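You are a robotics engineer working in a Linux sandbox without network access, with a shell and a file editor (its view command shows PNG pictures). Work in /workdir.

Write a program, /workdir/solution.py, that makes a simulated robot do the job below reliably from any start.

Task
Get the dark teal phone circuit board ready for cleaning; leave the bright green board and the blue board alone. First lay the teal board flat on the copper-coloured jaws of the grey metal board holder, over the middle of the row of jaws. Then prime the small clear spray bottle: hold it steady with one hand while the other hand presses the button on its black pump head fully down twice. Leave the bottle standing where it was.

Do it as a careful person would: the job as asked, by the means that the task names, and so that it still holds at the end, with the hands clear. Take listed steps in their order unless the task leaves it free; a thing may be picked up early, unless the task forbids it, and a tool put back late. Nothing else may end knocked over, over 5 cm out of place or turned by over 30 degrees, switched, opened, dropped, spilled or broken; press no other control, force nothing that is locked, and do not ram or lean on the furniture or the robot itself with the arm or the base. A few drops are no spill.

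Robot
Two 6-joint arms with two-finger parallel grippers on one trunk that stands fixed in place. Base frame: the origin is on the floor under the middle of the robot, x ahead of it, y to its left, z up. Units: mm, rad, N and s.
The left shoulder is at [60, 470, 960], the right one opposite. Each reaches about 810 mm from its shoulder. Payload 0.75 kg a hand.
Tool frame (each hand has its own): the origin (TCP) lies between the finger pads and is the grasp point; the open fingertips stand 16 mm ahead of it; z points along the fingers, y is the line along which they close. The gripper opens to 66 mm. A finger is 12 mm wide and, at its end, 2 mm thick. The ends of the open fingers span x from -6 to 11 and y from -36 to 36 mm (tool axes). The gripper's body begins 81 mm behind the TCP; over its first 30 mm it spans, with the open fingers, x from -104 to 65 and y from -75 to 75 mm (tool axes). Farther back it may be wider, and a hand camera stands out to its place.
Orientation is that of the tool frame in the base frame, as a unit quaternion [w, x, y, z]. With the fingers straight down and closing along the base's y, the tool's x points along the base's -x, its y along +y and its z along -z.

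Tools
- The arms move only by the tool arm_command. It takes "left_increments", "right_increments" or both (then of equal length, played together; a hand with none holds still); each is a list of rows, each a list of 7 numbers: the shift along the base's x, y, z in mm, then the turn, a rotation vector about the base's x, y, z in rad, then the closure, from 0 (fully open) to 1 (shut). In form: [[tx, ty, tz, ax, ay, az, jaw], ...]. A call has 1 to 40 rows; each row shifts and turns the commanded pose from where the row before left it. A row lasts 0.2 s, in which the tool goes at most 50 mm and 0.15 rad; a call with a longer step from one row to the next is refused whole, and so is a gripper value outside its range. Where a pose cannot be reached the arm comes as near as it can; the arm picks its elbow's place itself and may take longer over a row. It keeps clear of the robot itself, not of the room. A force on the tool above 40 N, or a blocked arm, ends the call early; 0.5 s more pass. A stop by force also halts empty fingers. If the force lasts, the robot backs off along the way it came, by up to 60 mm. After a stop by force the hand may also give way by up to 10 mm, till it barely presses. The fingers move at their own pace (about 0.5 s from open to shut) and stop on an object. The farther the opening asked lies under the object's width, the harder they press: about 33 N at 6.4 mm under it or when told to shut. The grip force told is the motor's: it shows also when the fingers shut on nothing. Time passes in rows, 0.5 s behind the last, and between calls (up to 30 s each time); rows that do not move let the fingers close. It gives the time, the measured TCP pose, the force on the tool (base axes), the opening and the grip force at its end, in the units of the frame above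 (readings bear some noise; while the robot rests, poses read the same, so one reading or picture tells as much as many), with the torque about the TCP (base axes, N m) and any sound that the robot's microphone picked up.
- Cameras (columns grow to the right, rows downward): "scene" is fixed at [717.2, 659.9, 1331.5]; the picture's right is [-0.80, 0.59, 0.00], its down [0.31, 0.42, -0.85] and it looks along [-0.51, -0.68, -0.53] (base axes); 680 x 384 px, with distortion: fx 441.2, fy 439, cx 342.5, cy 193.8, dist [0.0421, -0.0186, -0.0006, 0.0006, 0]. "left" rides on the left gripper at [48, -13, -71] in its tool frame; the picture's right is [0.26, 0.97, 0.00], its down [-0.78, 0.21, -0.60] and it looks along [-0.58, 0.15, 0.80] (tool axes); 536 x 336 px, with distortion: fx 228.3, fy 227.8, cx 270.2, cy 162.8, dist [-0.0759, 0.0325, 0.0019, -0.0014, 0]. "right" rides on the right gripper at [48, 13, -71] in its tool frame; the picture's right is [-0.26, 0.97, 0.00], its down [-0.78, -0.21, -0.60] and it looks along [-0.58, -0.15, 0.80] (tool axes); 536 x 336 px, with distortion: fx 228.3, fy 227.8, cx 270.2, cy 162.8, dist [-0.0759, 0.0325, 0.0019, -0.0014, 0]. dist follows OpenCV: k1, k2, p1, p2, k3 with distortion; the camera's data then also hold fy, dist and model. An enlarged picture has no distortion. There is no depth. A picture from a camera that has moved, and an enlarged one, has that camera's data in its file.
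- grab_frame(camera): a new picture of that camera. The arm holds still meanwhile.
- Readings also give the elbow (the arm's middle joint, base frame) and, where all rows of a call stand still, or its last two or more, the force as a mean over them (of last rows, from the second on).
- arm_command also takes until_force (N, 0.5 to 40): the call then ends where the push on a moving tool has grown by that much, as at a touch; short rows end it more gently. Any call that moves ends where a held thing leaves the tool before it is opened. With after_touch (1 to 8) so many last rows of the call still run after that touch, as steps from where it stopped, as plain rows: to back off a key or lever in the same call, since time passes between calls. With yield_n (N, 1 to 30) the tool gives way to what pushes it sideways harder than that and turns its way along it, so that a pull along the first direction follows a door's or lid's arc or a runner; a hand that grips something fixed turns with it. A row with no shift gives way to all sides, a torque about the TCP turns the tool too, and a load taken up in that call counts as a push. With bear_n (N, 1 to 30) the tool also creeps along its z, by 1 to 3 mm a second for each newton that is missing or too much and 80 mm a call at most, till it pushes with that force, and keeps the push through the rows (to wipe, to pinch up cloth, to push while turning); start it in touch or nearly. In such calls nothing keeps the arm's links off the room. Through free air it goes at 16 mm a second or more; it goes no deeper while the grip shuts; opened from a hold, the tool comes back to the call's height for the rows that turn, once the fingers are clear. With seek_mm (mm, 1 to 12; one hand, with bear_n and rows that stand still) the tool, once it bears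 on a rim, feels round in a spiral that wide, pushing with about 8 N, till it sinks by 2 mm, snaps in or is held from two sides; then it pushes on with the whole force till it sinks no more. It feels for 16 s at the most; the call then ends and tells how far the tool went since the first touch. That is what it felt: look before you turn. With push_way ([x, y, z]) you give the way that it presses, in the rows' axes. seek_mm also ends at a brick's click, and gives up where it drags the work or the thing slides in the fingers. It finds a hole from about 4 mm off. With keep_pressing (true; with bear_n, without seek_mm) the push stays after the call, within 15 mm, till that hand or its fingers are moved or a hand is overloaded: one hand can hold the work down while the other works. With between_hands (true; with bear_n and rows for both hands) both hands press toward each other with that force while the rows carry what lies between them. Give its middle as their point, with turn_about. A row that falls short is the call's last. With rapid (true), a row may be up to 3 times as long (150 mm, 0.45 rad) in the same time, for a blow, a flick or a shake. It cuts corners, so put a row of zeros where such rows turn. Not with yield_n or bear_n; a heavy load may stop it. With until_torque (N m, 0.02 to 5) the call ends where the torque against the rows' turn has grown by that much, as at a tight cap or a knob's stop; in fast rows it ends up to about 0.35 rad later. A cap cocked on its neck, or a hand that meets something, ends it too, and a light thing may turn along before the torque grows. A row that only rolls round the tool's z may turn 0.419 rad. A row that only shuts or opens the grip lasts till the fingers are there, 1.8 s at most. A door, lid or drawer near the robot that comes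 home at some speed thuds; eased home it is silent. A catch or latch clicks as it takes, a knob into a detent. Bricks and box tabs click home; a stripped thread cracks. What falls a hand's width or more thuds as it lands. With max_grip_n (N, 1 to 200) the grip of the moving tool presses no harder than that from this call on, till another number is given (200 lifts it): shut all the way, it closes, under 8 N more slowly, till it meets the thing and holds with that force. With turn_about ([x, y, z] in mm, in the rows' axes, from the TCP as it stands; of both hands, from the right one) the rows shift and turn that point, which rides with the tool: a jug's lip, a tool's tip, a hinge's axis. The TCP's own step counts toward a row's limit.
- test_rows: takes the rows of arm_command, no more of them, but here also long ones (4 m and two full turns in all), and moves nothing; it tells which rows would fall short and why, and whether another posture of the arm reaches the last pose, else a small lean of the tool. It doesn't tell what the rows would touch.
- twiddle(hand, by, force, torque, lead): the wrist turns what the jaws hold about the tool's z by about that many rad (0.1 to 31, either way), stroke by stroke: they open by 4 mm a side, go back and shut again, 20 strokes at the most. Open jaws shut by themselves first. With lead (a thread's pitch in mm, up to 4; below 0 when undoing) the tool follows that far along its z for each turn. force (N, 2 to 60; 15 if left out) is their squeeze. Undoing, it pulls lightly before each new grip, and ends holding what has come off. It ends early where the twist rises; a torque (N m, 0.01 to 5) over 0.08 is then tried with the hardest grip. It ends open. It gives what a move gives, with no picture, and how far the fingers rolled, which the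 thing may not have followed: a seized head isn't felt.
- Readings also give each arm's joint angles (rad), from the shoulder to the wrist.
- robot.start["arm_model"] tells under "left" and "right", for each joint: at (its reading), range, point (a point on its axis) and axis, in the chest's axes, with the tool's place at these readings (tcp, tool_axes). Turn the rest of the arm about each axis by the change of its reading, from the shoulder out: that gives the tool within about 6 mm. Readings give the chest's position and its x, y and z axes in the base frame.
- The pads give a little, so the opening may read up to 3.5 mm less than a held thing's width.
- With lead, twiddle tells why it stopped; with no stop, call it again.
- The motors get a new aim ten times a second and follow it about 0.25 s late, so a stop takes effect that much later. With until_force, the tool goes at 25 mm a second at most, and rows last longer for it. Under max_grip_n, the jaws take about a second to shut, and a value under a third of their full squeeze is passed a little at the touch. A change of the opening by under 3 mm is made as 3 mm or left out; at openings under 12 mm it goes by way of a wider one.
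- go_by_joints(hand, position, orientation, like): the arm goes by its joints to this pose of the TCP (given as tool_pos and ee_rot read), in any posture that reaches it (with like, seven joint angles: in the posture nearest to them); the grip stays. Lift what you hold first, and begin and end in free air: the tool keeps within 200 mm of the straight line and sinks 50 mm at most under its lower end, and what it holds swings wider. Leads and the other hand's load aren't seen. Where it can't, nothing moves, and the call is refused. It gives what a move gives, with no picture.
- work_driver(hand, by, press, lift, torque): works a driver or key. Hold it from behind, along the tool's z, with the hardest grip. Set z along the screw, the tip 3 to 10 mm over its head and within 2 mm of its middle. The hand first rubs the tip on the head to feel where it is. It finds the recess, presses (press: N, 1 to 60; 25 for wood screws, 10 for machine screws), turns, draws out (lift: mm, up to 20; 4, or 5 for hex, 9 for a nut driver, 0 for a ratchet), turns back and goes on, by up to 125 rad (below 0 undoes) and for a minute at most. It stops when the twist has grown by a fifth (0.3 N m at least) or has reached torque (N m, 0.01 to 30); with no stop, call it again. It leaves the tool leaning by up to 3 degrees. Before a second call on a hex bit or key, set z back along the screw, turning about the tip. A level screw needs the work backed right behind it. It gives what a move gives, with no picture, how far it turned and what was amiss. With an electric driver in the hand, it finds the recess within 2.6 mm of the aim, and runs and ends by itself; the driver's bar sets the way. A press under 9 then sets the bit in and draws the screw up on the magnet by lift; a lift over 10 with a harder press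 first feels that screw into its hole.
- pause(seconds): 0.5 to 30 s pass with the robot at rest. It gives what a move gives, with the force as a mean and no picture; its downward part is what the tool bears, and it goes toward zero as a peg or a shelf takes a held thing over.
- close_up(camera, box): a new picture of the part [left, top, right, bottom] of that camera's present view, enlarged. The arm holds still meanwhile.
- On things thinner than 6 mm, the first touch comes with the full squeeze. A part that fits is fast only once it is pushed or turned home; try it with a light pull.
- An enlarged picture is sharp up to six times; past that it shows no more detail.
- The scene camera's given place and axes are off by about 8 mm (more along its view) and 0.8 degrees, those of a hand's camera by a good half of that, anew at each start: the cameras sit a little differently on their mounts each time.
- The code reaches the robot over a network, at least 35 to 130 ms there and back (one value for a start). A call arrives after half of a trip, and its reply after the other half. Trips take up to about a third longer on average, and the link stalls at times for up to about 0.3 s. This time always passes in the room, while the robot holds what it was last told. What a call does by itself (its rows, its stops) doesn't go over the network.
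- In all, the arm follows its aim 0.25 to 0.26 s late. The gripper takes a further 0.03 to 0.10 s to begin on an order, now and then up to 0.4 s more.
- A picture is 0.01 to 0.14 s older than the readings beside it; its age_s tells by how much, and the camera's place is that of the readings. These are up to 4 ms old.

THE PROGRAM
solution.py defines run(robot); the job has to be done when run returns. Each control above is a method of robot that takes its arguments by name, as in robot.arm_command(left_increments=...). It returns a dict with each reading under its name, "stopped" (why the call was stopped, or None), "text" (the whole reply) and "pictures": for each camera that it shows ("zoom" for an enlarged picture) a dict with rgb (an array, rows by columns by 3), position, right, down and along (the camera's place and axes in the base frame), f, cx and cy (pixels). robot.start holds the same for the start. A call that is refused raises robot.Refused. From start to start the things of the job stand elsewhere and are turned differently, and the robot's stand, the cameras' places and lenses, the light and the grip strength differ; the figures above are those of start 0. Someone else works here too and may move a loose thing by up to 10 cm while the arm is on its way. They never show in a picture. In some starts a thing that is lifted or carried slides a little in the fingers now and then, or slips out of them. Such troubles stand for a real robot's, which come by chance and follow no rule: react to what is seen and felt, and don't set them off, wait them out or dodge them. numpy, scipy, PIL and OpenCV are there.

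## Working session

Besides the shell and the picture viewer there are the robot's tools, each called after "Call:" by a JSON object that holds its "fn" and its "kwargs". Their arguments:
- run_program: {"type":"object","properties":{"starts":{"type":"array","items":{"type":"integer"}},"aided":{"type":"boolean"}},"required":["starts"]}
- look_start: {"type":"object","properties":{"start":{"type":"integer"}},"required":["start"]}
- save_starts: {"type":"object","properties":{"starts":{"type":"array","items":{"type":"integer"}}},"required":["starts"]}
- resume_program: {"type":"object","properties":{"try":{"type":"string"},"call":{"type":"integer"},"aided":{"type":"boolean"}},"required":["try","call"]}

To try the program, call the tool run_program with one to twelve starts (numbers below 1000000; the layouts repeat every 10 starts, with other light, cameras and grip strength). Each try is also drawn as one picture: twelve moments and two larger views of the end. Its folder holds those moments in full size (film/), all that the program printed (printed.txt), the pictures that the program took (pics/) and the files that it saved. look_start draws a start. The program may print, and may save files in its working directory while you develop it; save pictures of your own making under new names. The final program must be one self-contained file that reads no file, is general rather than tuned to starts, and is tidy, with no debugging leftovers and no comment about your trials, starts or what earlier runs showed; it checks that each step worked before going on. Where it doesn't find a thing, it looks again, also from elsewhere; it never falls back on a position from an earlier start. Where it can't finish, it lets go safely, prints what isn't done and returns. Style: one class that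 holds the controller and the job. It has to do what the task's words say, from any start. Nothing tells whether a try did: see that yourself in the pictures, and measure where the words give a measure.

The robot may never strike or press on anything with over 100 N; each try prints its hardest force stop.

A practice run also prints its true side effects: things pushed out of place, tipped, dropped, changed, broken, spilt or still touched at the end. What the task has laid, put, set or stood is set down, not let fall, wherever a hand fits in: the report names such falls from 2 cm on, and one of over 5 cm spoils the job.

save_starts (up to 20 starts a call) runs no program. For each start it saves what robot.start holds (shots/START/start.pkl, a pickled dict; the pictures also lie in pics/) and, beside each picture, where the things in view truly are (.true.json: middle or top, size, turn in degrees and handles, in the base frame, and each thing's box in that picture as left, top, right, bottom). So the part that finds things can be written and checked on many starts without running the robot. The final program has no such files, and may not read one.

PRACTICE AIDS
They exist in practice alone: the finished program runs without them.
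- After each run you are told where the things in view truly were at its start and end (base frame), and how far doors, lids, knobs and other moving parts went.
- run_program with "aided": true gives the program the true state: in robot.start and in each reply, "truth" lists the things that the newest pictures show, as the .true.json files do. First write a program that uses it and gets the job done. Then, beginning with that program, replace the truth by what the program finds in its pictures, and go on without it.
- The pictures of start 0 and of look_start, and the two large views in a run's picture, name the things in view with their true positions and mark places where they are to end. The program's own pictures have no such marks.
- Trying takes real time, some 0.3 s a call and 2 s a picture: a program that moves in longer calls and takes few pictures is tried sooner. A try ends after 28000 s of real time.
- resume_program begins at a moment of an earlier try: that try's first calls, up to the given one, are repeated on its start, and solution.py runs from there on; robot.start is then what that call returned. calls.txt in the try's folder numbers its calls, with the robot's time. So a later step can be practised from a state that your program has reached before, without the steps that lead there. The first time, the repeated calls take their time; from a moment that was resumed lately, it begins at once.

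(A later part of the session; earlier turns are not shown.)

```bash
cd /workdir && cat src/d_job.py
```

```text
# ---------------------------------------------------------------- the job

TRAVEL_Z = BENCH_Z + 215      # a tool this high clears everything that the job uses
LIFT = 17.0                   # how high the board is carried above what lies under it
PINCH_DEPTH = 2.5             # how far below the board's underside the fingertips are aimed
LINE_UP = 165.0               # how far from the holder's middle the board is turned into line
BOARD_SQUEEZE, BOTTLE_SQUEEZE = 20.0, 10.0
HOLD_HEIGHT, HOLD_LEAN = 73.0, np.radians(75)
PRESSES, PRESS_STEP, STEPS_PAST_CLICK, PRESS_LIMIT = 2, 4.0, 5, 29.0

LEAST_MATCH = {"board": 0.55, "holder": 0.4, "bottle": 0.45}
NEARBY = {"board": (170, (-16, 0, 16)), "holder": (170, (-16, 0, 16)),
          "bottle": (60, range(-24, 25, 3))}      # how far to each side and at what heights to seek
SPREAD = {"scene": [20, 20, 6, 0.015, 0.015, 0.2],
          "left": [15, 15, 15, 0.07, 0.07, 0.2], "right": [15, 15, 15, 0.07, 0.07, 0.2]}
SHIFTS = [np.eye(4)] + [pose(place=sign * step) for sign in (-1, 1) for step in 7 * np.eye(3)]
TURNS = [pose(turn(sign * step)) for sign in (-1, 1) for step in 0.13 * np.eye(3)]


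class Job:
    """The controller of both arms, and the job that they do."""

    def __init__(self, robot):
        self.robot = robot
        self.troubles = (RuntimeError, robot.Refused)
        self.arms = {hand: make_arm(robot.start, hand) for hand in HANDS}
        self.cameras = {name: make_view(picture) for name, picture in robot.start["pictures"].items()}
        self.places = {}      # the latest pose of each thing whose place is known
        self.load = None      # while the board is held: by which hand, how, and where it came from
        self.clicks = self.presses = 0

    # ------------------------------------------------------------ moving

    def call(self, control, **arguments):
        reply = getattr(self.robot, control)(**arguments)
        self.clicks += "click" in reply["text"]
        for hand, arm in self.arms.items():
            arm.tool, arm.opening = read_tool(reply, hand), reply[hand + "_grip_width"]
            arm.angles = np.array(reply[hand + "_joint angles"])[JOINTS]
        if reply["stopped"]:
            raise RuntimeError(f"a move was stopped: {reply['stopped']}")
        return reply

    def play(self, hand, steps, **options):
        rows = [[*map(float, step), self.arms[hand].closure] for step in steps]
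        for first in range(0, len(rows), 40):
            reply = self.call("arm_command", **{hand + "_increments": rows[first:first + 40]}, **options)
        return reply

    def follow(self, hand, path):
        """Go along a path of joint angles, leading each joint by what friction holds it back."""
        arm = self.arms[hand]
        wind, arm.wind = arm.wind, np.zeros(6)      # a stop leaves no lead
        aim, steps = forward(arm, path[0] + SLACK * wind)[0], []
        for before, after in zip(path, path[1:]):
            wind = np.clip(wind + (after - before) / 0.001, -1, 1)
            last, aim = aim, forward(arm, after + SLACK * wind)[0]
            parts = 1 + int(max(np.divide(gap_between(last, aim), (45, 0.14))))
            steps += [step_between(last, aim) / parts] * parts
        reply = self.play(hand, steps + [np.zeros(6)])
        arm.wind = wind
        return reply

    def move(self, hand, goal, tolerance=3.0, rounds=3):
        """Go straight to the goal, and make up for what the arm falls short."""
        arm = self.arms[hand]
        for _ in range(rounds):
            if distance_between(arm.tool, goal) < tolerance:
                break
            path = straight_path(arm, arm.tool, goal, arm.angles)
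            if path is None:
                raise RuntimeError(f"the {hand} hand cannot reach {goal[:3, 3].round()}")
            self.follow(hand, path)

    def travel(self, hand, goal):
        """Go to the goal over the top of everything, unless it is close by."""
        arm = self.arms[hand]
        distance, angle = gap_between(arm.tool, goal)
        if distance > 110 or angle > 0.6:
            self.move(hand, raised(arm, arm.tool, TRAVEL_Z), 25)
            above = raised(arm, goal, TRAVEL_Z)
            angles = posture(arm, above)
            if angles is None:
                raise RuntimeError(f"the {hand} hand cannot reach {goal[:3, 3].round()}")
            wind = np.clip((angles - arm.angles) / 0.03, -1, 1)
            quaternion = np.roll(Rotation.from_matrix(above[:3, :3]).as_quat(), 1)
            try:
                self.call("go_by_joints", hand=hand, position=above[:3, 3].tolist(),
                          orientation=quaternion.tolist(), like=np.insert(angles, 2, 0).tolist())
                arm.wind = wind
            except self.robot.Refused:
                self.move(hand, above, 25)
        self.move(hand, goal, 10)

    def park(self):
        """Take the hands back to where they began, the upper one first."""
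        for hand in self.upper_first():
            self.travel(hand, self.arms[hand].home)

    def upper_first(self):
        return sorted(HANDS, key=lambda hand: -self.arms[hand].tool[2, 3])

    def grip(self, hand, opening, force=200):
        self.arms[hand].closure = 1 - opening / FULL_OPENING
        self.play(hand, np.zeros((3, 6)), max_grip_n=force)

    def holds(self, hand, width):
        return -6 < self.arms[hand].opening - width < 4

    # ------------------------------------------------------------ looking

    def look(self, camera, points=None):
        """A new picture, enlarged around the points if any are given, with the fingers ruled out."""
        arm, whole = self.arms.get(camera), self.cameras[camera]
        if arm:
            whole.pose = arm.tool @ arm.mount
        box = None if points is None else box_around(whole, points, 12)
        if box:
            view = make_view(self.robot.close_up(camera=camera, box=box)["pictures"]["zoom"])
        else:
            view = make_view(self.robot.grab_frame(camera=camera)["pictures"][camera])
        if arm:
            arm.tool = view.pose @ inverse(arm.given_mount)
            view.pose = arm.tool @ arm.mount
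            for side in (-1, 1):
                hide(view, apply(arm.tool, finger_shape(side, arm.opening)))
        return view

    def calibrate(self, hand):
        """Find where the hand's camera truly sits, from its picture of the open fingers."""
        arm = self.arms[hand]
        if arm.closure or arm.mount_match > 0.9:
            return
        view = self.look(hand, apply(arm.tool, corners(-14, 22, -50, 50, 2, TIP_Z)))
        view.pose, view.clear = arm.given_mount, np.ones_like(view.clear)
        fingers, across, along = fingers_wire(arm.opening), range(-12, 13, 4), range(-18, 19, 6)
        found = max((fit(view, fingers, shift(*offset), [7, 7, 7, 0.006, 0.006, 0.006],
                         (4, 3, 2, 1.5, 1, 0.7, 0.5, 0.5), np.eye(4))
                     for offset in product(across, across, along)), key=lambda found: found.rank)
        if found.match > arm.mount_match:
            arm.mount, arm.mount_match = inverse(found.pose) @ arm.given_mount, found.match

    def view_of(self, camera, name, place=None):
        view = self.look(camera, None if place is None else apply(place, corners(*BOUNDS[name])))
        if name == "holder" and "board" in self.places:
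            hide(view, apply(self.places["board"], [(x, y, BOARD_FACE) for x, y in BOARD_OUTLINE]))
        return view

    def measure(self, camera, name, place):
        """The thing's pose, from an enlarged picture of where it is expected, or None."""
        view = self.view_of(camera, name, place)
        guesses = [place @ nudge for nudge in (SHIFTS if name == "bottle" else SHIFTS + TURNS)]
        found = ranked_fits(view, name, guesses, SPREAD[camera])[0]
        if found.match < LEAST_MATCH[name] or found.shown < 0.2:
            return None
        if name == "bottle":
            return unturned(found.pose) if has_black_head(view, found.pose) else None
        return found.pose if name == "holder" or is_teal(view, found.pose) else None

    def search(self, camera, name, area, levels, hints=()):
        """The thing's pose, from a whole picture and enlargements of the likely places, or None."""
        view = self.view_of(camera, name)
        count = 8 if len(levels) <= 3 else 3
        guesses = [guess for level in levels for guess in guess_places(view, name, area, level, count)]
        tried = []
        for found in ranked_fits(view, name, [*hints, *guesses], SPREAD[camera]):
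            if found.rank > 0.2 and all(gap_between(found.pose, other)[0] > 15 for other in tried):
                tried.append(found.pose)
                place = self.measure(camera, name, found.pose)
                if place is not None:
                    return place
        return None

    def viewpoints(self):
        """Cameras to search the bench with, one after another, each brought into place."""
        self.park()
        yield "scene"
        for hand, arm in self.arms.items():
            outward = np.sign(arm.points[1, 1])
            for x, y in ((290, 330), (400, 150)):
                self.travel(hand, shift(x, y * outward, BENCH_Z + 250) @ FINGERS_DOWN)
                yield hand
            self.park()

    def survey(self, name):
        """Find a thing anywhere on the bench, unless its place is known."""
        if name in self.places:
            return
        for camera in self.viewpoints():
            levels = (BENCH_Z,) if camera == "scene" else BENCH_Z + np.array([-15, 0, 15])
            place = self.search(camera, name, BENCH_AREA, levels)
            if place is not None:
                sight = place[:3, 3] - self.cameras[camera].pose[:3, 3]
                sunk = max(0, BENCH_Z - place[2, 3])      # distance is what one picture tells least well
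                self.places[name] = pose(place=sight * sunk / sight[2]) @ place
                return
        raise RuntimeError(f"the {name} is nowhere to be seen")

    def track(self, hand, name, expected=True):
        """Measure a thing anew with a hand's camera; gives how far it is from where it was taken to be."""
        self.calibrate(hand)
        before = self.places.pop(name)
        place = self.measure(hand, name, before) if expected else None
        if place is not None and name == "bottle":      # close by, its tilt is seen less well than its head
            place = pose(place=apply(place - before, 120 * UP)) @ before
        if place is None:
            (x, y, z), (reach, heights) = before[:3, 3], NEARBY[name]
            area = (x - reach, x + reach, y - reach, y + reach)
            place = self.search(hand, name, area, z + np.array(heights), [before])
        if place is None:
            raise RuntimeError(f"the {name} is not where it was seen")
        self.places[name] = place
        return gap_between(before, place)[0]

    def visit(self, hand, name, grip):
        self.travel(hand, lookout(self.places[name] @ grip))
        self.track(hand, name, expected=False)

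    def approach(self, hand, name, grip, distances, precision=1.0):
        """Come up to a grip on the thing in stages, measuring it anew at each."""
        def goal(distance):
            return backed(self.places[name] @ grip, distance)

        self.travel(hand, goal(distances[0]))
        for distance in distances:
            tolerance = precision + 0.08 * distance
            for _ in range(4):
                self.move(hand, goal(distance), tolerance)
                if self.track(hand, name) > 8 + 0.4 * distance:
                    raise RuntimeError(f"the {name} has moved")
                if distance_between(self.arms[hand].tool, goal(distance)) < 2.5 * tolerance:
                    break
            else:
                raise RuntimeError(f"the {hand} hand cannot get to the {name}")

    # ------------------------------------------------------------ the board

    def plan_board(self):
        """Choose the hand, its lean on the board and which way round the board will lie."""
        board, holder, bottle = (self.places[name] for name in ("board", "holder", "bottle"))
        plans = []
        for hand, yaw, lean, end in product(HANDS, (0, np.pi), np.radians(range(-45, 46, 5)), (0, np.pi)):
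            arm, grip, seat = self.arms[hand], board_grip(yaw, lean), pose(turn(UP * end), UP * JAW_TOP)
            tools = [board @ grip, holder @ seat @ grip]
            postures = [posture(arm, tool) for tool in tools]
            cost = sum(strain(arm, angles) for angles in postures)
            if cost < np.inf:
                cost += 0.5 * max(strain(arm, posture(arm, lookout(tool))) for tool in tools)
                cost += 0.02 * max(0, 25 - min(body_clearance(tool, bottle) for tool in tools))
                cost += abs(lean) + 0.05 * abs(postures[1][5] - postures[0][5])
                plans.append(SimpleNamespace(cost=cost, hand=hand, grip=grip, seat=seat, tools=tools,
                                             angles=postures[0]))
        for plan in sorted(plans, key=lambda plan: plan.cost):
            if straight_path(self.arms[plan.hand], *plan.tools, plan.angles, 60) is not None:
                return plan
        raise RuntimeError("no hand can take the board to the holder")

    def plan_pinch(self, grip):
        """Where to take the board, its width there, and how wide to open so as to miss the holder."""
        def merit(choice):
            (x, y, width), margin = choice
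            tool = self.places["board"] @ shift(x, y, -PINCH_DEPTH) @ grip
            gap = finger_clearance(tool, (width, width + margin), self.places["holder"])
            return min(gap, 5) - 0.05 * abs(x) + 0.05 * margin

        (x, y, width), margin = max(product(BOARD_PINCHES, (16, 11, 7)), key=merit)
        return shift(x, y) @ grip, width, width + margin

    def pick_board(self, plan):
        hand = plan.hand
        self.approach(hand, "board", plan.grip, (50,))
        grip, width, opening = self.plan_pinch(plan.grip)
        self.approach(hand, "board", grip, (20,))
        if opening < FULL_OPENING:
            self.grip(hand, opening)
        self.approach(hand, "board", grip, (7,))
        self.move(hand, self.places["board"] @ shift(z=-PINCH_DEPTH) @ grip, 0, 2)
        self.grip(hand, 0, BOARD_SQUEEZE)
        self.load = SimpleNamespace(hand=hand, width=width, opening=opening, pose=inverse(grip),
                                    origin=self.places["board"])
        self.carry_to(shift(z=LIFT) @ self.load.origin, 5)
        self.check_load()

    def check_load(self):
        """Measure how the board sits in the fingers."""
        arm = self.arms[self.load.hand]
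        place = self.measure(self.load.hand, "board", arm.tool @ self.load.pose)
        if place is None or abs(apply(inverse(place) @ arm.tool, (TIP_X, 0, TIP_Z))[2]) > 10:
            raise RuntimeError("the board is not in the fingers")
        self.places["board"], self.load.pose = place, inverse(arm.tool) @ place

    def carry_to(self, place, tolerance, rounds=3):
        if not self.holds(self.load.hand, self.load.width):
            raise RuntimeError("the board is not between the fingers")
        self.move(self.load.hand, place @ inverse(self.load.pose), tolerance, rounds)

    def put_board(self, plan):
        """Line the board up with the row of jaws, bring it in along the row and set it down."""
        def over(height, along=0.0):
            return self.places["holder"] @ shift(along, 0, height) @ plan.seat

        arm = self.arms[plan.hand]
        along = apply(inverse(self.places["holder"]), self.places["board"][:3, 3])[0]
        if abs(along) > LINE_UP - 15:
            self.carry_to(over(LIFT - JAW_TOP, LINE_UP * np.sign(along)), 8, 1)
        here = arm.tool @ self.load.pose
        self.carry_to(shift(z=max(0, (over(LIFT) - here)[2, 3])) @ here, 5, 2)
        self.carry_to(over(LIFT), 5, 2)
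        self.check_load()
        if self.track(plan.hand, "holder") > 15:
            raise RuntimeError("the holder has moved")
        self.carry_to(over(7), 2.5)
        self.check_load()
        self.carry_to(over(0.5), 1.5, 2)
        self.grip(plan.hand, self.load.opening)
        self.load, self.places["board"] = None, over(0)
        self.let_go()

    def board_lies_well(self, plan):
        """Look at the holder and, from the same place, at the board on it."""
        self.visit(plan.hand, "holder", plan.seat @ plan.grip)
        if gap_between(self.places["board"], self.places["holder"])[0] > 70:
            return False
        self.track(plan.hand, "board")
        seat = inverse(self.places["holder"]) @ self.places["board"]
        return (np.hypot(*seat[:2, 3]) < 8 and abs(seat[2, 3] - JAW_TOP) < 5
                and tilt_of(seat) < 0.07 and abs(seat[1, 0]) < 0.2)

    def lay_board(self):
        """Lay the board on the jaws, unless it lies there."""
        for name in ("bottle", "board", "holder"):
            self.survey(name)
        plan = self.plan_board()
        self.visit(plan.hand, "board", plan.grip)
        plan = self.plan_board()
        if self.board_lies_well(plan):
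            return
        self.approach(plan.hand, "holder", plan.seat @ plan.grip, (45,))
        self.pick_board(plan)
        self.put_board(plan)
        if not self.board_lies_well(plan):
            raise RuntimeError("the board does not lie flat on the middle of the jaws")

    # ------------------------------------------------------------ the bottle

    def plan_bottle(self):
        """The nearer hand presses from above, rolled clear of the other, which holds from the side."""
        bottle = self.places["bottle"]
        presser, helper = sorted(HANDS, key=lambda hand: np.linalg.norm(
            self.arms[hand].points[1] - bottle[:3, 3]))
        hold = shift(z=HOLD_HEIGHT) @ leaning(heading(self.arms[helper], bottle), -HOLD_LEAN) @ shift(z=TIP_Z)
        arm, costs = self.arms[presser], []
        for lean, roll in product(np.radians(range(0, 31, 3)), np.radians(range(-120, 121, 15))):
            press = shift(z=BUTTON_TOP) @ leaning(heading(arm, bottle), -lean, roll)
            gap = distance_to(apply(hold, GRIPPER_HULL), press, GRIPPER_BOXES)
            costs.append((lean + strain(arm, posture(arm, bottle @ press)) - 0.005 * gap, press))
        press = min(costs, key=lambda pair: pair[0])[1]
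        return SimpleNamespace(presser=presser, helper=helper, press=press, hold=hold)

    def hold_bottle(self, plan):
        as_the_presser_sees_it = self.places["bottle"]
        self.visit(plan.helper, "bottle", plan.hold)
        self.approach(plan.helper, "bottle", plan.hold, (70, 35, 0), 2.0)
        self.grip(plan.helper, 0, BOTTLE_SQUEEZE)
        self.places["bottle"] = as_the_presser_sees_it

    def press_button(self, plan):
        """Bear down step by step, on past the pump's click to its stop, and let it come up again.

        The shoulder and elbow make the force; the wrist keeps the fingertips over the button.
        """
        if not self.holds(plan.helper, 2 * BOTTLE_BODY[0]):
            raise RuntimeError("the bottle is not held")
        hand, arm = plan.presser, self.arms[plan.presser]
        top, clicks = self.places["bottle"] @ plan.press, self.clicks
        try:
            self.move(hand, shift(z=3) @ top, 2, 2)
            aim, way_back = arm.angles, straight_path(arm, arm.tool, backed(top, 12), arm.angles)
            if way_back is None:
                raise RuntimeError("the pressing hand is at the end of its reach")
            past_click = 0
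            for _ in range(20):
                past_click += self.clicks > clicks
                jacobian, miss = forward(arm, arm.angles)[1], step_between(arm.tool, top)
                change = np.linalg.solve(jacobian, [0, 0, -PRESS_STEP, 0, 0, 0]) * [1, 1, 1, 0, 0, 0]
                change[3:5] = np.linalg.solve(jacobian[:2, 3:5], miss[:2])
                force = self.follow(hand, [aim, aim + change / 2, aim + change])[hand + "_contact_force"]
                aim = aim + change
                if (past_click == STEPS_PAST_CLICK or force[2] > PRESS_LIMIT
                        or (top - arm.tool)[2, 3] > 3 * BUTTON_TRAVEL):
                    break
        finally:
            self.presses += self.clicks > clicks
        self.follow(hand, np.vstack([np.linspace(aim, way_back[0], 4)[:-1], way_back]))
        if self.clicks == clicks:
            raise RuntimeError("the button did not click home")

    def prime_bottle(self):
        """Hold the bottle, make the presses that are still due, and see that it is left standing."""
        self.survey("bottle")
        plan, bottle = self.plan_bottle(), self.places["bottle"]
        for hand, tool in ((plan.helper, backed(bottle @ plan.hold, 130)),
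                           (plan.presser, backed(bottle @ plan.press, 90))):
            self.travel(hand, raised(self.arms[hand], tool, TRAVEL_Z))
        self.track(plan.presser, "bottle", expected=False)
        if self.presses < PRESSES:
            self.hold_bottle(plan)
            self.grip(plan.presser, 0)
            self.approach(plan.presser, "bottle", plan.press, (50, 25))
            while self.presses < PRESSES:
                self.approach(plan.presser, "bottle", plan.press, (12,))
                self.press_button(plan)
            self.let_go()
            self.track(plan.presser, "bottle")
        self.travel(plan.presser, self.arms[plan.presser].home)

    # ------------------------------------------------------------ the whole job

    def put_back(self):
        """Set the board down where it came from; if it has slipped, note where to look for it."""
        load, arm = self.load, self.arms[self.load.hand]
        with suppress(*self.troubles):
            height = max(0, (arm.tool @ load.pose - load.origin)[2, 3])
            self.carry_to(shift(z=height) @ load.origin, 5)
            self.carry_to(shift(z=1) @ load.origin, 2, 2)
        here = arm.tool @ load.pose
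        self.load, self.places["board"] = None, shift(z=BENCH_Z + JAW_TOP / 2 - here[2, 3]) @ here
        self.grip(load.hand, load.opening)

    def let_go(self):
        """Put down what is held, draw the hands back and open them."""
        if self.load:
            with suppress(*self.troubles):
                self.put_back()
        for hand in self.upper_first():
            arm = self.arms[hand]
            with suppress(*self.troubles):
                if arm.closure == 1 and arm.opening > 10:
                    self.grip(hand, FULL_OPENING)
                if arm.tool[2, 3] < TRAVEL_Z - 30:
                    self.move(hand, backed(arm.tool, 40 if points_down(arm.tool) else 120), 15, 2)
                if arm.closure:
                    self.grip(hand, FULL_OPENING)

    def attempt(self, step, tries):
        for _ in range(tries):
            try:
                step()
                return True
            except self.troubles as trouble:
                print(f"Letting go, since {trouble}.")
                self.let_go()
        return False

    def run(self):
        if not self.attempt(self.lay_board, 10):
            print("Not done: the teal board is not on the holder, and the bottle is not primed.")
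        elif not self.attempt(self.prime_bottle, 6):
            print(f"Not done: the bottle had {self.presses} of {PRESSES} presses and may not stand as it did.")
        elif not self.attempt(self.lay_board, 4):
            print("Not done: the teal board no longer lies on the holder.")
        else:
            print("Done: the teal board lies on the holder and the bottle is primed.")
        self.attempt(self.park, 2)


def run(robot):
    Job(robot).run()
```

```bash
cd /workdir && cat src/a_models.py src/c_arm.py
```

```text
"""Lay the teal circuit board on the holder's jaws, then prime the spray bottle.

Things are found by fitting wire models of them to the edges in a picture. The
scene camera gives their rough places. Each hand then measures them against its
own fingertips, which cancels the errors of the arm and of the camera's mount.
Poses are 4 x 4 matrices in the base frame; units are mm, rad and N.
"""
from contextlib import suppress
from itertools import product
from types import SimpleNamespace

import cv2
import numpy as np
from scipy import fft
from scipy.spatial.transform import Rotation

HANDS = ("left", "right")
UP = np.array([0.0, 0.0, 1.0])
BENCH_Z = 740.0                       # nominal; the fits measure it
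BENCH_AREA = (200, 800, -560, 560)    # x and y limits of the part within reach

# Fingers, in the tool frame.
TIP_X, TIP_Z, TIP_HALF_WIDTH, FULL_OPENING = 2.5, 16.0, 5.0, 66.0

# Teal board: origin under its middle, x along its length.
BOARD_FACE = 1.4
BOARD_PINCHES = [(1, 0, 50), (6, 0, 50), (-5, 0, 50), (-11, 0, 50), (-17, 0, 50),
                 (45, 7.9, 22), (-53, -16.5, 17)]      # x, y and width where its edges face each other
BOARD_OUTLINE = [(-59, -25), (12, -25), (14, -13), (30, -13), (32, -4), (57, -2), (59, 6),
                 (59, 19.2), (34, 18.5), (32, 25), (-24, 25), (-24, -17.8), (-46, -18.8),
                 (-48, -8), (-59, -8)]
BOARD_PARTS = [(-12.1, 18.1, 2, 22.2, 2.7), (-10.9, 16.9, 3.1, 20.9, 2.7),
               (19.5, 29.7, 4.1, 21.5, 2.5), (14.6, 29.4, -11.4, 1.5, 2.4),
               (13.6, 27.7, -17.8, -13, 0.8), (-22, -14.2, -4, 8, 2.6),
               (-56, -51.1, -19.8, -12, 2.1), (34, 44.9, 13.6, 18.5, 2.4),
               (33, 41.9, 8.1, 11.9, 2.3), (45.9, 57.9, 5, 13.1, 2.5)]
BOARD_HOLES = [(-20.1, 21.6), (54.3, 15.1)]
BOARD_BARE_SPOTS = [(-40, -22), (-33, -23), (-27, -21), (-21, -16), (-19, 15), (-14, -18),
                    (38, 0), (40, 4), (49, 1), (-55, -10), (-48, -22), (-21, -7)]

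# Holder: origin on the bench under the middle of the row of jaws, x along the row.
JAW_TOP = 23.6
HOLDER_BOXES = [(-68, 68, -67, 26, 0, 15), (-54, 32, -61, -35, 0, 20), (-86, -68, -9, 9, 0, 20),
                (21, 26, -26, 26, 0, 19), (26, 38, -26, 26, 0, JAW_TOP), (58, 68, -26, 26, 0, 22),
                (-26, -21, -26, 26, 0, 19), (-38, -26, -26, 26, 0, JAW_TOP), (-68, -58, -26, 26, 0, 22)]

# Bottle: upright cylinders (radius, bottom, top), origin under its middle.
BOTTLE_BODY, BOTTLE_SHOULDER = (19.0, 1.0, 83.0), (17.0, 83.0, 88.0)
PUMP_HEAD = [(12.6, 92.0, 107.0), (8.3, 107.0, 113.0), (6.8, 118.0, 132.0)]
BUTTON_TOP, BUTTON_TRAVEL = 132.0, 4.0


# ---------------------------------------------------------------- poses

def turn(vector):
    return cv2.Rodrigues(np.asarray(vector, float))[0]


def pose(axes=np.eye(3), place=(0, 0, 0)):
    matrix = np.eye(4)
    matrix[:3, :3], matrix[:3, 3] = axes, place
    return matrix


def shift(x=0.0, y=0.0, z=0.0):
    return pose(place=(x, y, z))


def apply(matrix, points):
    return np.asarray(points, float) @ matrix[:3, :3].T + matrix[:3, 3]


def step_between(a, b):
    """The shift and the rotation vector, in base axes, that take pose a to pose b."""
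    return np.r_[b[:3, 3] - a[:3, 3], Rotation.from_matrix(b[:3, :3] @ a[:3, :3].T).as_rotvec()]


def stepped(a, step):
    return pose(turn(step[3:]) @ a[:3, :3], a[:3, 3] + step[:3])


def gap_between(a, b):
    """Distance and angle between two poses."""
    step = step_between(a, b)
    return np.linalg.norm(step[:3]), np.linalg.norm(step[3:])


def tilt_of(matrix):
    return np.arccos(np.clip(matrix[2, 2], -1, 1))


def unturned(matrix):
    """The same place and tilt, with no turn about the thing's own axis."""
    return pose(turn(np.cross(UP, matrix[:3, 2])), matrix[:3, 3])


inverse = np.linalg.inv


# ---------------------------------------------------------------- wire models

def rectangle(x0, x1, y0, y1, z):
    return [(x0, y0, z), (x1, y0, z), (x1, y1, z), (x0, y1, z), (x0, y0, z)]


def circle(x, y, z, radius, sides=12):
    return [(x + radius * np.cos(a), y + radius * np.sin(a), z)
            for a in np.linspace(0, 2 * np.pi, sides + 1)]


def wire(lines, spacing=1.5):
    """Points along the polylines, with the direction of the line at each."""
    points, directions = [], []
    for line in lines:
        line = np.array(line, float)
        for a, b in zip(line[:-1], line[1:]):
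            length = np.linalg.norm(b - a)
            count = max(1, round(length / spacing) - 1)
            points.append(np.linspace(a, b, count + 2)[1:-1])
            directions.append(np.tile((b - a) / length, (count, 1)))
    return SimpleNamespace(points=np.vstack(points), directions=np.vstack(directions))


def joined(wires):
    return SimpleNamespace(points=np.vstack([w.points for w in wires]),
                           directions=np.vstack([w.directions for w in wires]))


def board_wire():
    outline = [(x, y, BOARD_FACE) for x, y in BOARD_OUTLINE + BOARD_OUTLINE[:1]]
    return wire([outline] + [rectangle(*part) for part in BOARD_PARTS]
                + [circle(x, y, BOARD_FACE, 2.1, 8) for x, y in BOARD_HOLES])


def holder_wire():
    plate = 13.8
    lines = [rectangle(-20, 20, 15.8, 23.1, 15.4), rectangle(-2.9, 2.9, -13.4, 13.4, 14.8),
             rectangle(37.7, 64.5, -61.4, -32.5, 14.3), rectangle(-14.6, -9, -59.3, -35.5, 16.6),
             rectangle(-53.8, -37.3, -55.9, -40.7, 19.5), [(-20, -13.6, plate), (20, -13.6, plate)],
             [(-66.5, -27, plate), (-66.5, -66.5, plate), (66.5, -66.5, plate), (66.5, -27, plate)]]
    for side in (-1, 1):
        lines.append(rectangle(58.3 * side, 68 * side, -25.6, 25.6, 21.4))
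        lines += [[(x * side, y0, z), (x * side, y1, z)] for x, y0, y1, z in
                  ((26.3, -25.5, 25.5, JAW_TOP), (21.4, -25.5, 25.5, 19),
                   (34.8, -15, -5, JAW_TOP), (34.8, 5, 15, JAW_TOP))]
        lines += [[(24 * side, y, JAW_TOP), (33 * side, y, JAW_TOP)] for y in (-25.5, 25.5)]
        lines += [circle(32.3 * side, y, JAW_TOP, 5.2) for y in (-19.6, 0, 19.6)]
        lines += [[(40 * side, y, plate), (56 * side, y, plate)] for y in (-13.6, 25.2)]
    return wire(lines)


def finger_rim(side, opening):
    """A finger's outline as its hand's camera sees it: outer edge, tip, inner edge."""
    rim = np.array([(12.3, 12.5, -9), (7.25, 1.75, 16), (7.4, 0.05, 16), (-2.4, -0.1, 15.65),
                    (-11.3, 2.35, -9)])
    return (rim + [0, opening / 2, 0]) * [1, side, 1]


def fingers_wire(opening):
    """Both fingers; the tips count most, since the long edges can slide along themselves."""
    rims = [finger_rim(side, opening) for side in (-1, 1)]
    return joined([wire(rims, 1.0), wire([rim[1:4] for rim in rims], 0.5)])


def finger_shape(side, opening):
    """The finger's outline, carried on past the edge of its camera's picture."""
    rim = finger_rim(side, opening)
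    outer, inner = rim[0] + 1.6 * (rim[0] - rim[1]), rim[-1] + 1.6 * (rim[-1] - rim[-2])
    return np.vstack([outer, rim, inner, (outer + inner) / 2 - [0, 0, 15]])


def pierces(eye, points, cylinder):
    """Whether the lines of sight through the points pass through an upright cylinder."""
    radius, bottom, top = cylinder
    rays = points - eye
    rise = np.where(abs(rays[:, 2]) < 1e-6, 1e-6, rays[:, 2])
    ends = np.sort([(bottom + 0.2 - eye[2]) / rise, (top - 0.2 - eye[2]) / rise], axis=0)
    nearest = np.clip(-(rays[:, :2] @ eye[:2]) / (rays[:, :2] ** 2).sum(1), *ends)
    return np.linalg.norm(eye[:2] + nearest[:, None] * rays[:, :2], axis=1) < radius - 0.2


def cylinder_rim(eye, cylinder, covers):
    """A cylinder's outline seen from the eye, less what overlaps the covering cylinders."""
    radius, bottom, top = cylinder
    facing = np.arctan2(eye[1], eye[0])
    spread = np.arccos(min(1.0, radius / np.hypot(eye[0], eye[1])))
    sides = [[(radius * np.cos(a), radius * np.sin(a), z) for z in (bottom, top)]
             for a in (facing - spread, facing + spread)]
    rings = [circle(0, 0, z, radius, round(6 * radius)) for z in (bottom, top)]
    rim = wire(sides + rings, 1.0 if radius < 15 else 2.5)
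    shown = ~np.any([pierces(eye, rim.points, c) for c in [cylinder] + covers], axis=0)
    return SimpleNamespace(points=rim.points[shown], directions=rim.directions[shown])


def bottle_wire(eye):
    return joined([cylinder_rim(eye, part, PUMP_HEAD) for part in PUMP_HEAD]
                  + [cylinder_rim(eye, BOTTLE_BODY, PUMP_HEAD + [BOTTLE_SHOULDER])])


def corners(x0, x1, y0, y1, z0, z1):
    return np.array([(x, y, z) for x in (x0, x1) for y in (y0, y1) for z in (z0, z1)], float)


WIRES = {"board": board_wire(), "holder": holder_wire()}
BOUNDS = {"board": (-59, 59, -25, 25, 0, 3), "holder": (-68, 68, -67, 26, 0, 24),
          "bottle": (-19, 19, -19, 19, 0, BUTTON_TOP)}


def wire_of(name, view, place):
    if name == "bottle":
        return bottle_wire(apply(inverse(place), view.pose[:3, 3]))
    return WIRES[name]


# ---------------------------------------------------------------- arms

JOINTS = [0, 1, 3, 4, 5, 6]                    # the readings also list a joint that never moves
SLACK = np.array([3, 19, 5, 2, 2, 2]) / 1000   # how far friction makes each joint trail its aim
LEVER = np.array([1, 1, 1, 200, 200, 200])     # weighs a turn against a shift
STAND_EDGE, STAND_TOP = 195.0, 850.0           # the robot's own stand
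GRIPPER_BOXES = [(-108, -88, -24, 24, -127, -95), (-88, -30, -24, 24, -137, -103),
                 (-20, 20, -75, 75, -100, -72), (20, 65, -25, 25, -92, -71),
                 (-40, 40, -40, 40, -230, -80), (-28, 28, -60, 60, -72, -50)]
GRIPPER_HULL = np.vstack([np.mgrid[x0:x1:6j, y0:y1:7j, z0:z1:4j].reshape(3, -1).T
                          for x0, x1, y0, y1, z0, z1 in GRIPPER_BOXES])
FINGERS_DOWN = pose(np.diag([-1.0, 1.0, -1.0]))


def read_tool(readings, hand):
    return pose(Rotation.from_quat(np.roll(readings[hand + "_ee_rot"], -1)).as_matrix(),
                readings[hand + "_tool_pos"])


def distance_between(a, b):
    """One number for how far apart two tool poses are."""
    return np.linalg.norm(step_between(a, b) * LEVER)


def make_arm(start, hand):
    model, tool = start["arm_model"][hand], read_tool(start, hand)
    chest = pose(np.transpose(start["chest axes"]), start["chest position"])
    axes = np.array(model["axis"])[JOINTS] @ chest[:3, :3].T
    limits = np.array(model["range"])[JOINTS].T
    limits[0, 2] = max(limits[0, 2], 0.5)      # keeps the elbow from stretching out
    mount = inverse(tool) @ camera_pose(start["pictures"][hand])
    return SimpleNamespace(
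        points=apply(chest, model["point"])[JOINTS], axes=axes / np.linalg.norm(axes, axis=1)[:, None],
        zero=np.array(model["at"])[JOINTS], limits=limits, home=tool, tool=tool,
        angles=np.array(model["at"])[JOINTS], wind=np.zeros(6), closure=0.0,
        opening=start[hand + "_grip_width"], given_mount=mount, mount=mount, mount_match=0.0)


def forward(arm, angles):
    """The tool's pose, and how its shift and turn change with each joint."""
    carried, axes, points = np.eye(4), [], []
    for point, axis, change in zip(arm.points, arm.axes, angles - arm.zero):
        axes.append(carried[:3, :3] @ axis)
        points.append(apply(carried, point))
        spin = turn(axis * change)
        carried = carried @ pose(spin, point - spin @ point)
    tool = carried @ arm.home
    return tool, np.hstack([np.cross(axes, tool[:3, 3] - points), axes]).T


def room(arm, angles):
    """How far the joint that is nearest to its end is from it."""
    return min((angles - arm.limits[0]).min(), (arm.limits[1] - angles).min())


def solve(arm, goal, angles):
    """Joint angles near the given ones that put the tool at the goal, or None."""
    for _ in range(25):
        tool, jacobian = forward(arm, angles)
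        miss, jacobian = step_between(tool, goal) * LEVER, jacobian * LEVER[:, None]
        if np.linalg.norm(miss) < 0.05:
            return angles if room(arm, angles) > 0 else None
        step = np.linalg.solve(jacobian.T @ jacobian + 4 * np.eye(6), jacobian.T @ miss)
        angles = angles + step * min(1, 0.7 / abs(step).max())
    return None


def points_down(tool):
    return tool[2, 2] < -0.6


def heading(arm, place):
    """The direction in which a place lies from the arm's shoulder."""
    return np.arctan2(*(place[:2, 3] - arm.points[1, :2])[::-1])


def posture(arm, goal):
    """Joint angles for a pose, with the elbow up and the forearm not rolled over, or None."""
    bend = 1.2 if points_down(goal) else -0.5
    seed = np.array([heading(arm, goal) * arm.axes[0, 2], 0.5, 1.5, 0, bend, 0])
    twist = inverse(forward(arm, seed)[0]) @ goal
    seed[5] = np.arctan2(twist[1, 0], twist[0, 0]) * np.sign(arm.axes[5] @ arm.home[:3, 2])
    angles = solve(arm, goal, seed)
    return angles if angles is not None and abs(angles[3]) < 1.5 else None


def strain(arm, angles):
    """Grows as a joint nears its end or the arm stretches, where friction reads as a large force."""
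    if angles is None:
        return np.inf
    return max(0, 0.98 - angles[2]) + 3 * max(0, 0.2 - room(arm, angles))


def straight_path(arm, start, goal, angles, stride=20.0):
    """Joint angles along the straight way between two poses, easing in and out, or None."""
    step = step_between(start, goal)
    count = 2 + int(1.5 * distance_between(start, goal) / stride)
    path = []
    for share in np.linspace(0, 1, count + 1):
        angles = solve(arm, stepped(start, step * share ** 2 * (3 - 2 * share)), angles)
        if angles is None:
            return None
        path.append(angles)


def raised(arm, tool, level):
    """The tool's pose lifted to a level, and drawn in as far as the arm's reach calls for."""
    rise = max(0, level - tool[2, 3])
    poses = [shift(*turn(UP * heading(arm, tool)) @ [-pull, 0, rise]) @ tool for pull in (0, 20, 40, 60, 80)]
    return min(poses, key=lambda above: round(strain(arm, posture(arm, above)), 1))


def distance_to(points, place, boxes):
    """The least distance from the points to the boxes of a thing that stands at the place."""
    local = apply(inverse(place), points)
    return min(np.linalg.norm(local - np.clip(local, box[::2], box[1::2]), axis=1).min() for box in boxes)


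def body_clearance(tool, bottle):
    """The least distance from the gripper's body to the stand and the bottle."""
    hull = apply(tool, GRIPPER_HULL)
    return min(np.maximum(hull[:, 0] - STAND_EDGE, hull[:, 2] - STAND_TOP).min(),
               distance_to(hull, bottle, [BOUNDS["bottle"]]))


def finger_clearance(tool, openings, holder):
    """The least distance from the holder to the fingers at any of the openings."""
    shares = np.linspace(0, 1, 6)[:, None, None]
    rims = [finger_rim(side, opening) for side in (-1, 1) for opening in openings]
    edges = [rim[[1, 2, 3]] * (1 - shares) + rim[[0, 0, 4]] * shares for rim in rims]
    return distance_to(apply(tool, np.reshape(edges, (-1, 3))), holder, HOLDER_BOXES)


def leaning(yaw, lean, roll=0.0):
    """A tool pose with the fingertips at the origin, leaning along the direction of the yaw."""
    axes = turn(UP * yaw) @ turn([0, lean, 0]) @ turn(UP * roll)
    return pose(axes) @ FINGERS_DOWN @ shift(-TIP_X, 0, -TIP_Z)


def board_grip(yaw, lean):
    """The tool's pose on the board: at its long edges, the fingertips level with its underside."""
    return shift(z=TIP_HALF_WIDTH * abs(np.sin(lean))) @ leaning(yaw, lean)


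def backed(tool, distance):
    return tool @ shift(z=-distance)


def lookout(tool):
    """A pose from which the hand's camera has a good view of what the tool would touch."""
    return tool @ shift(20 if points_down(tool) else -25, 0, -100)
```

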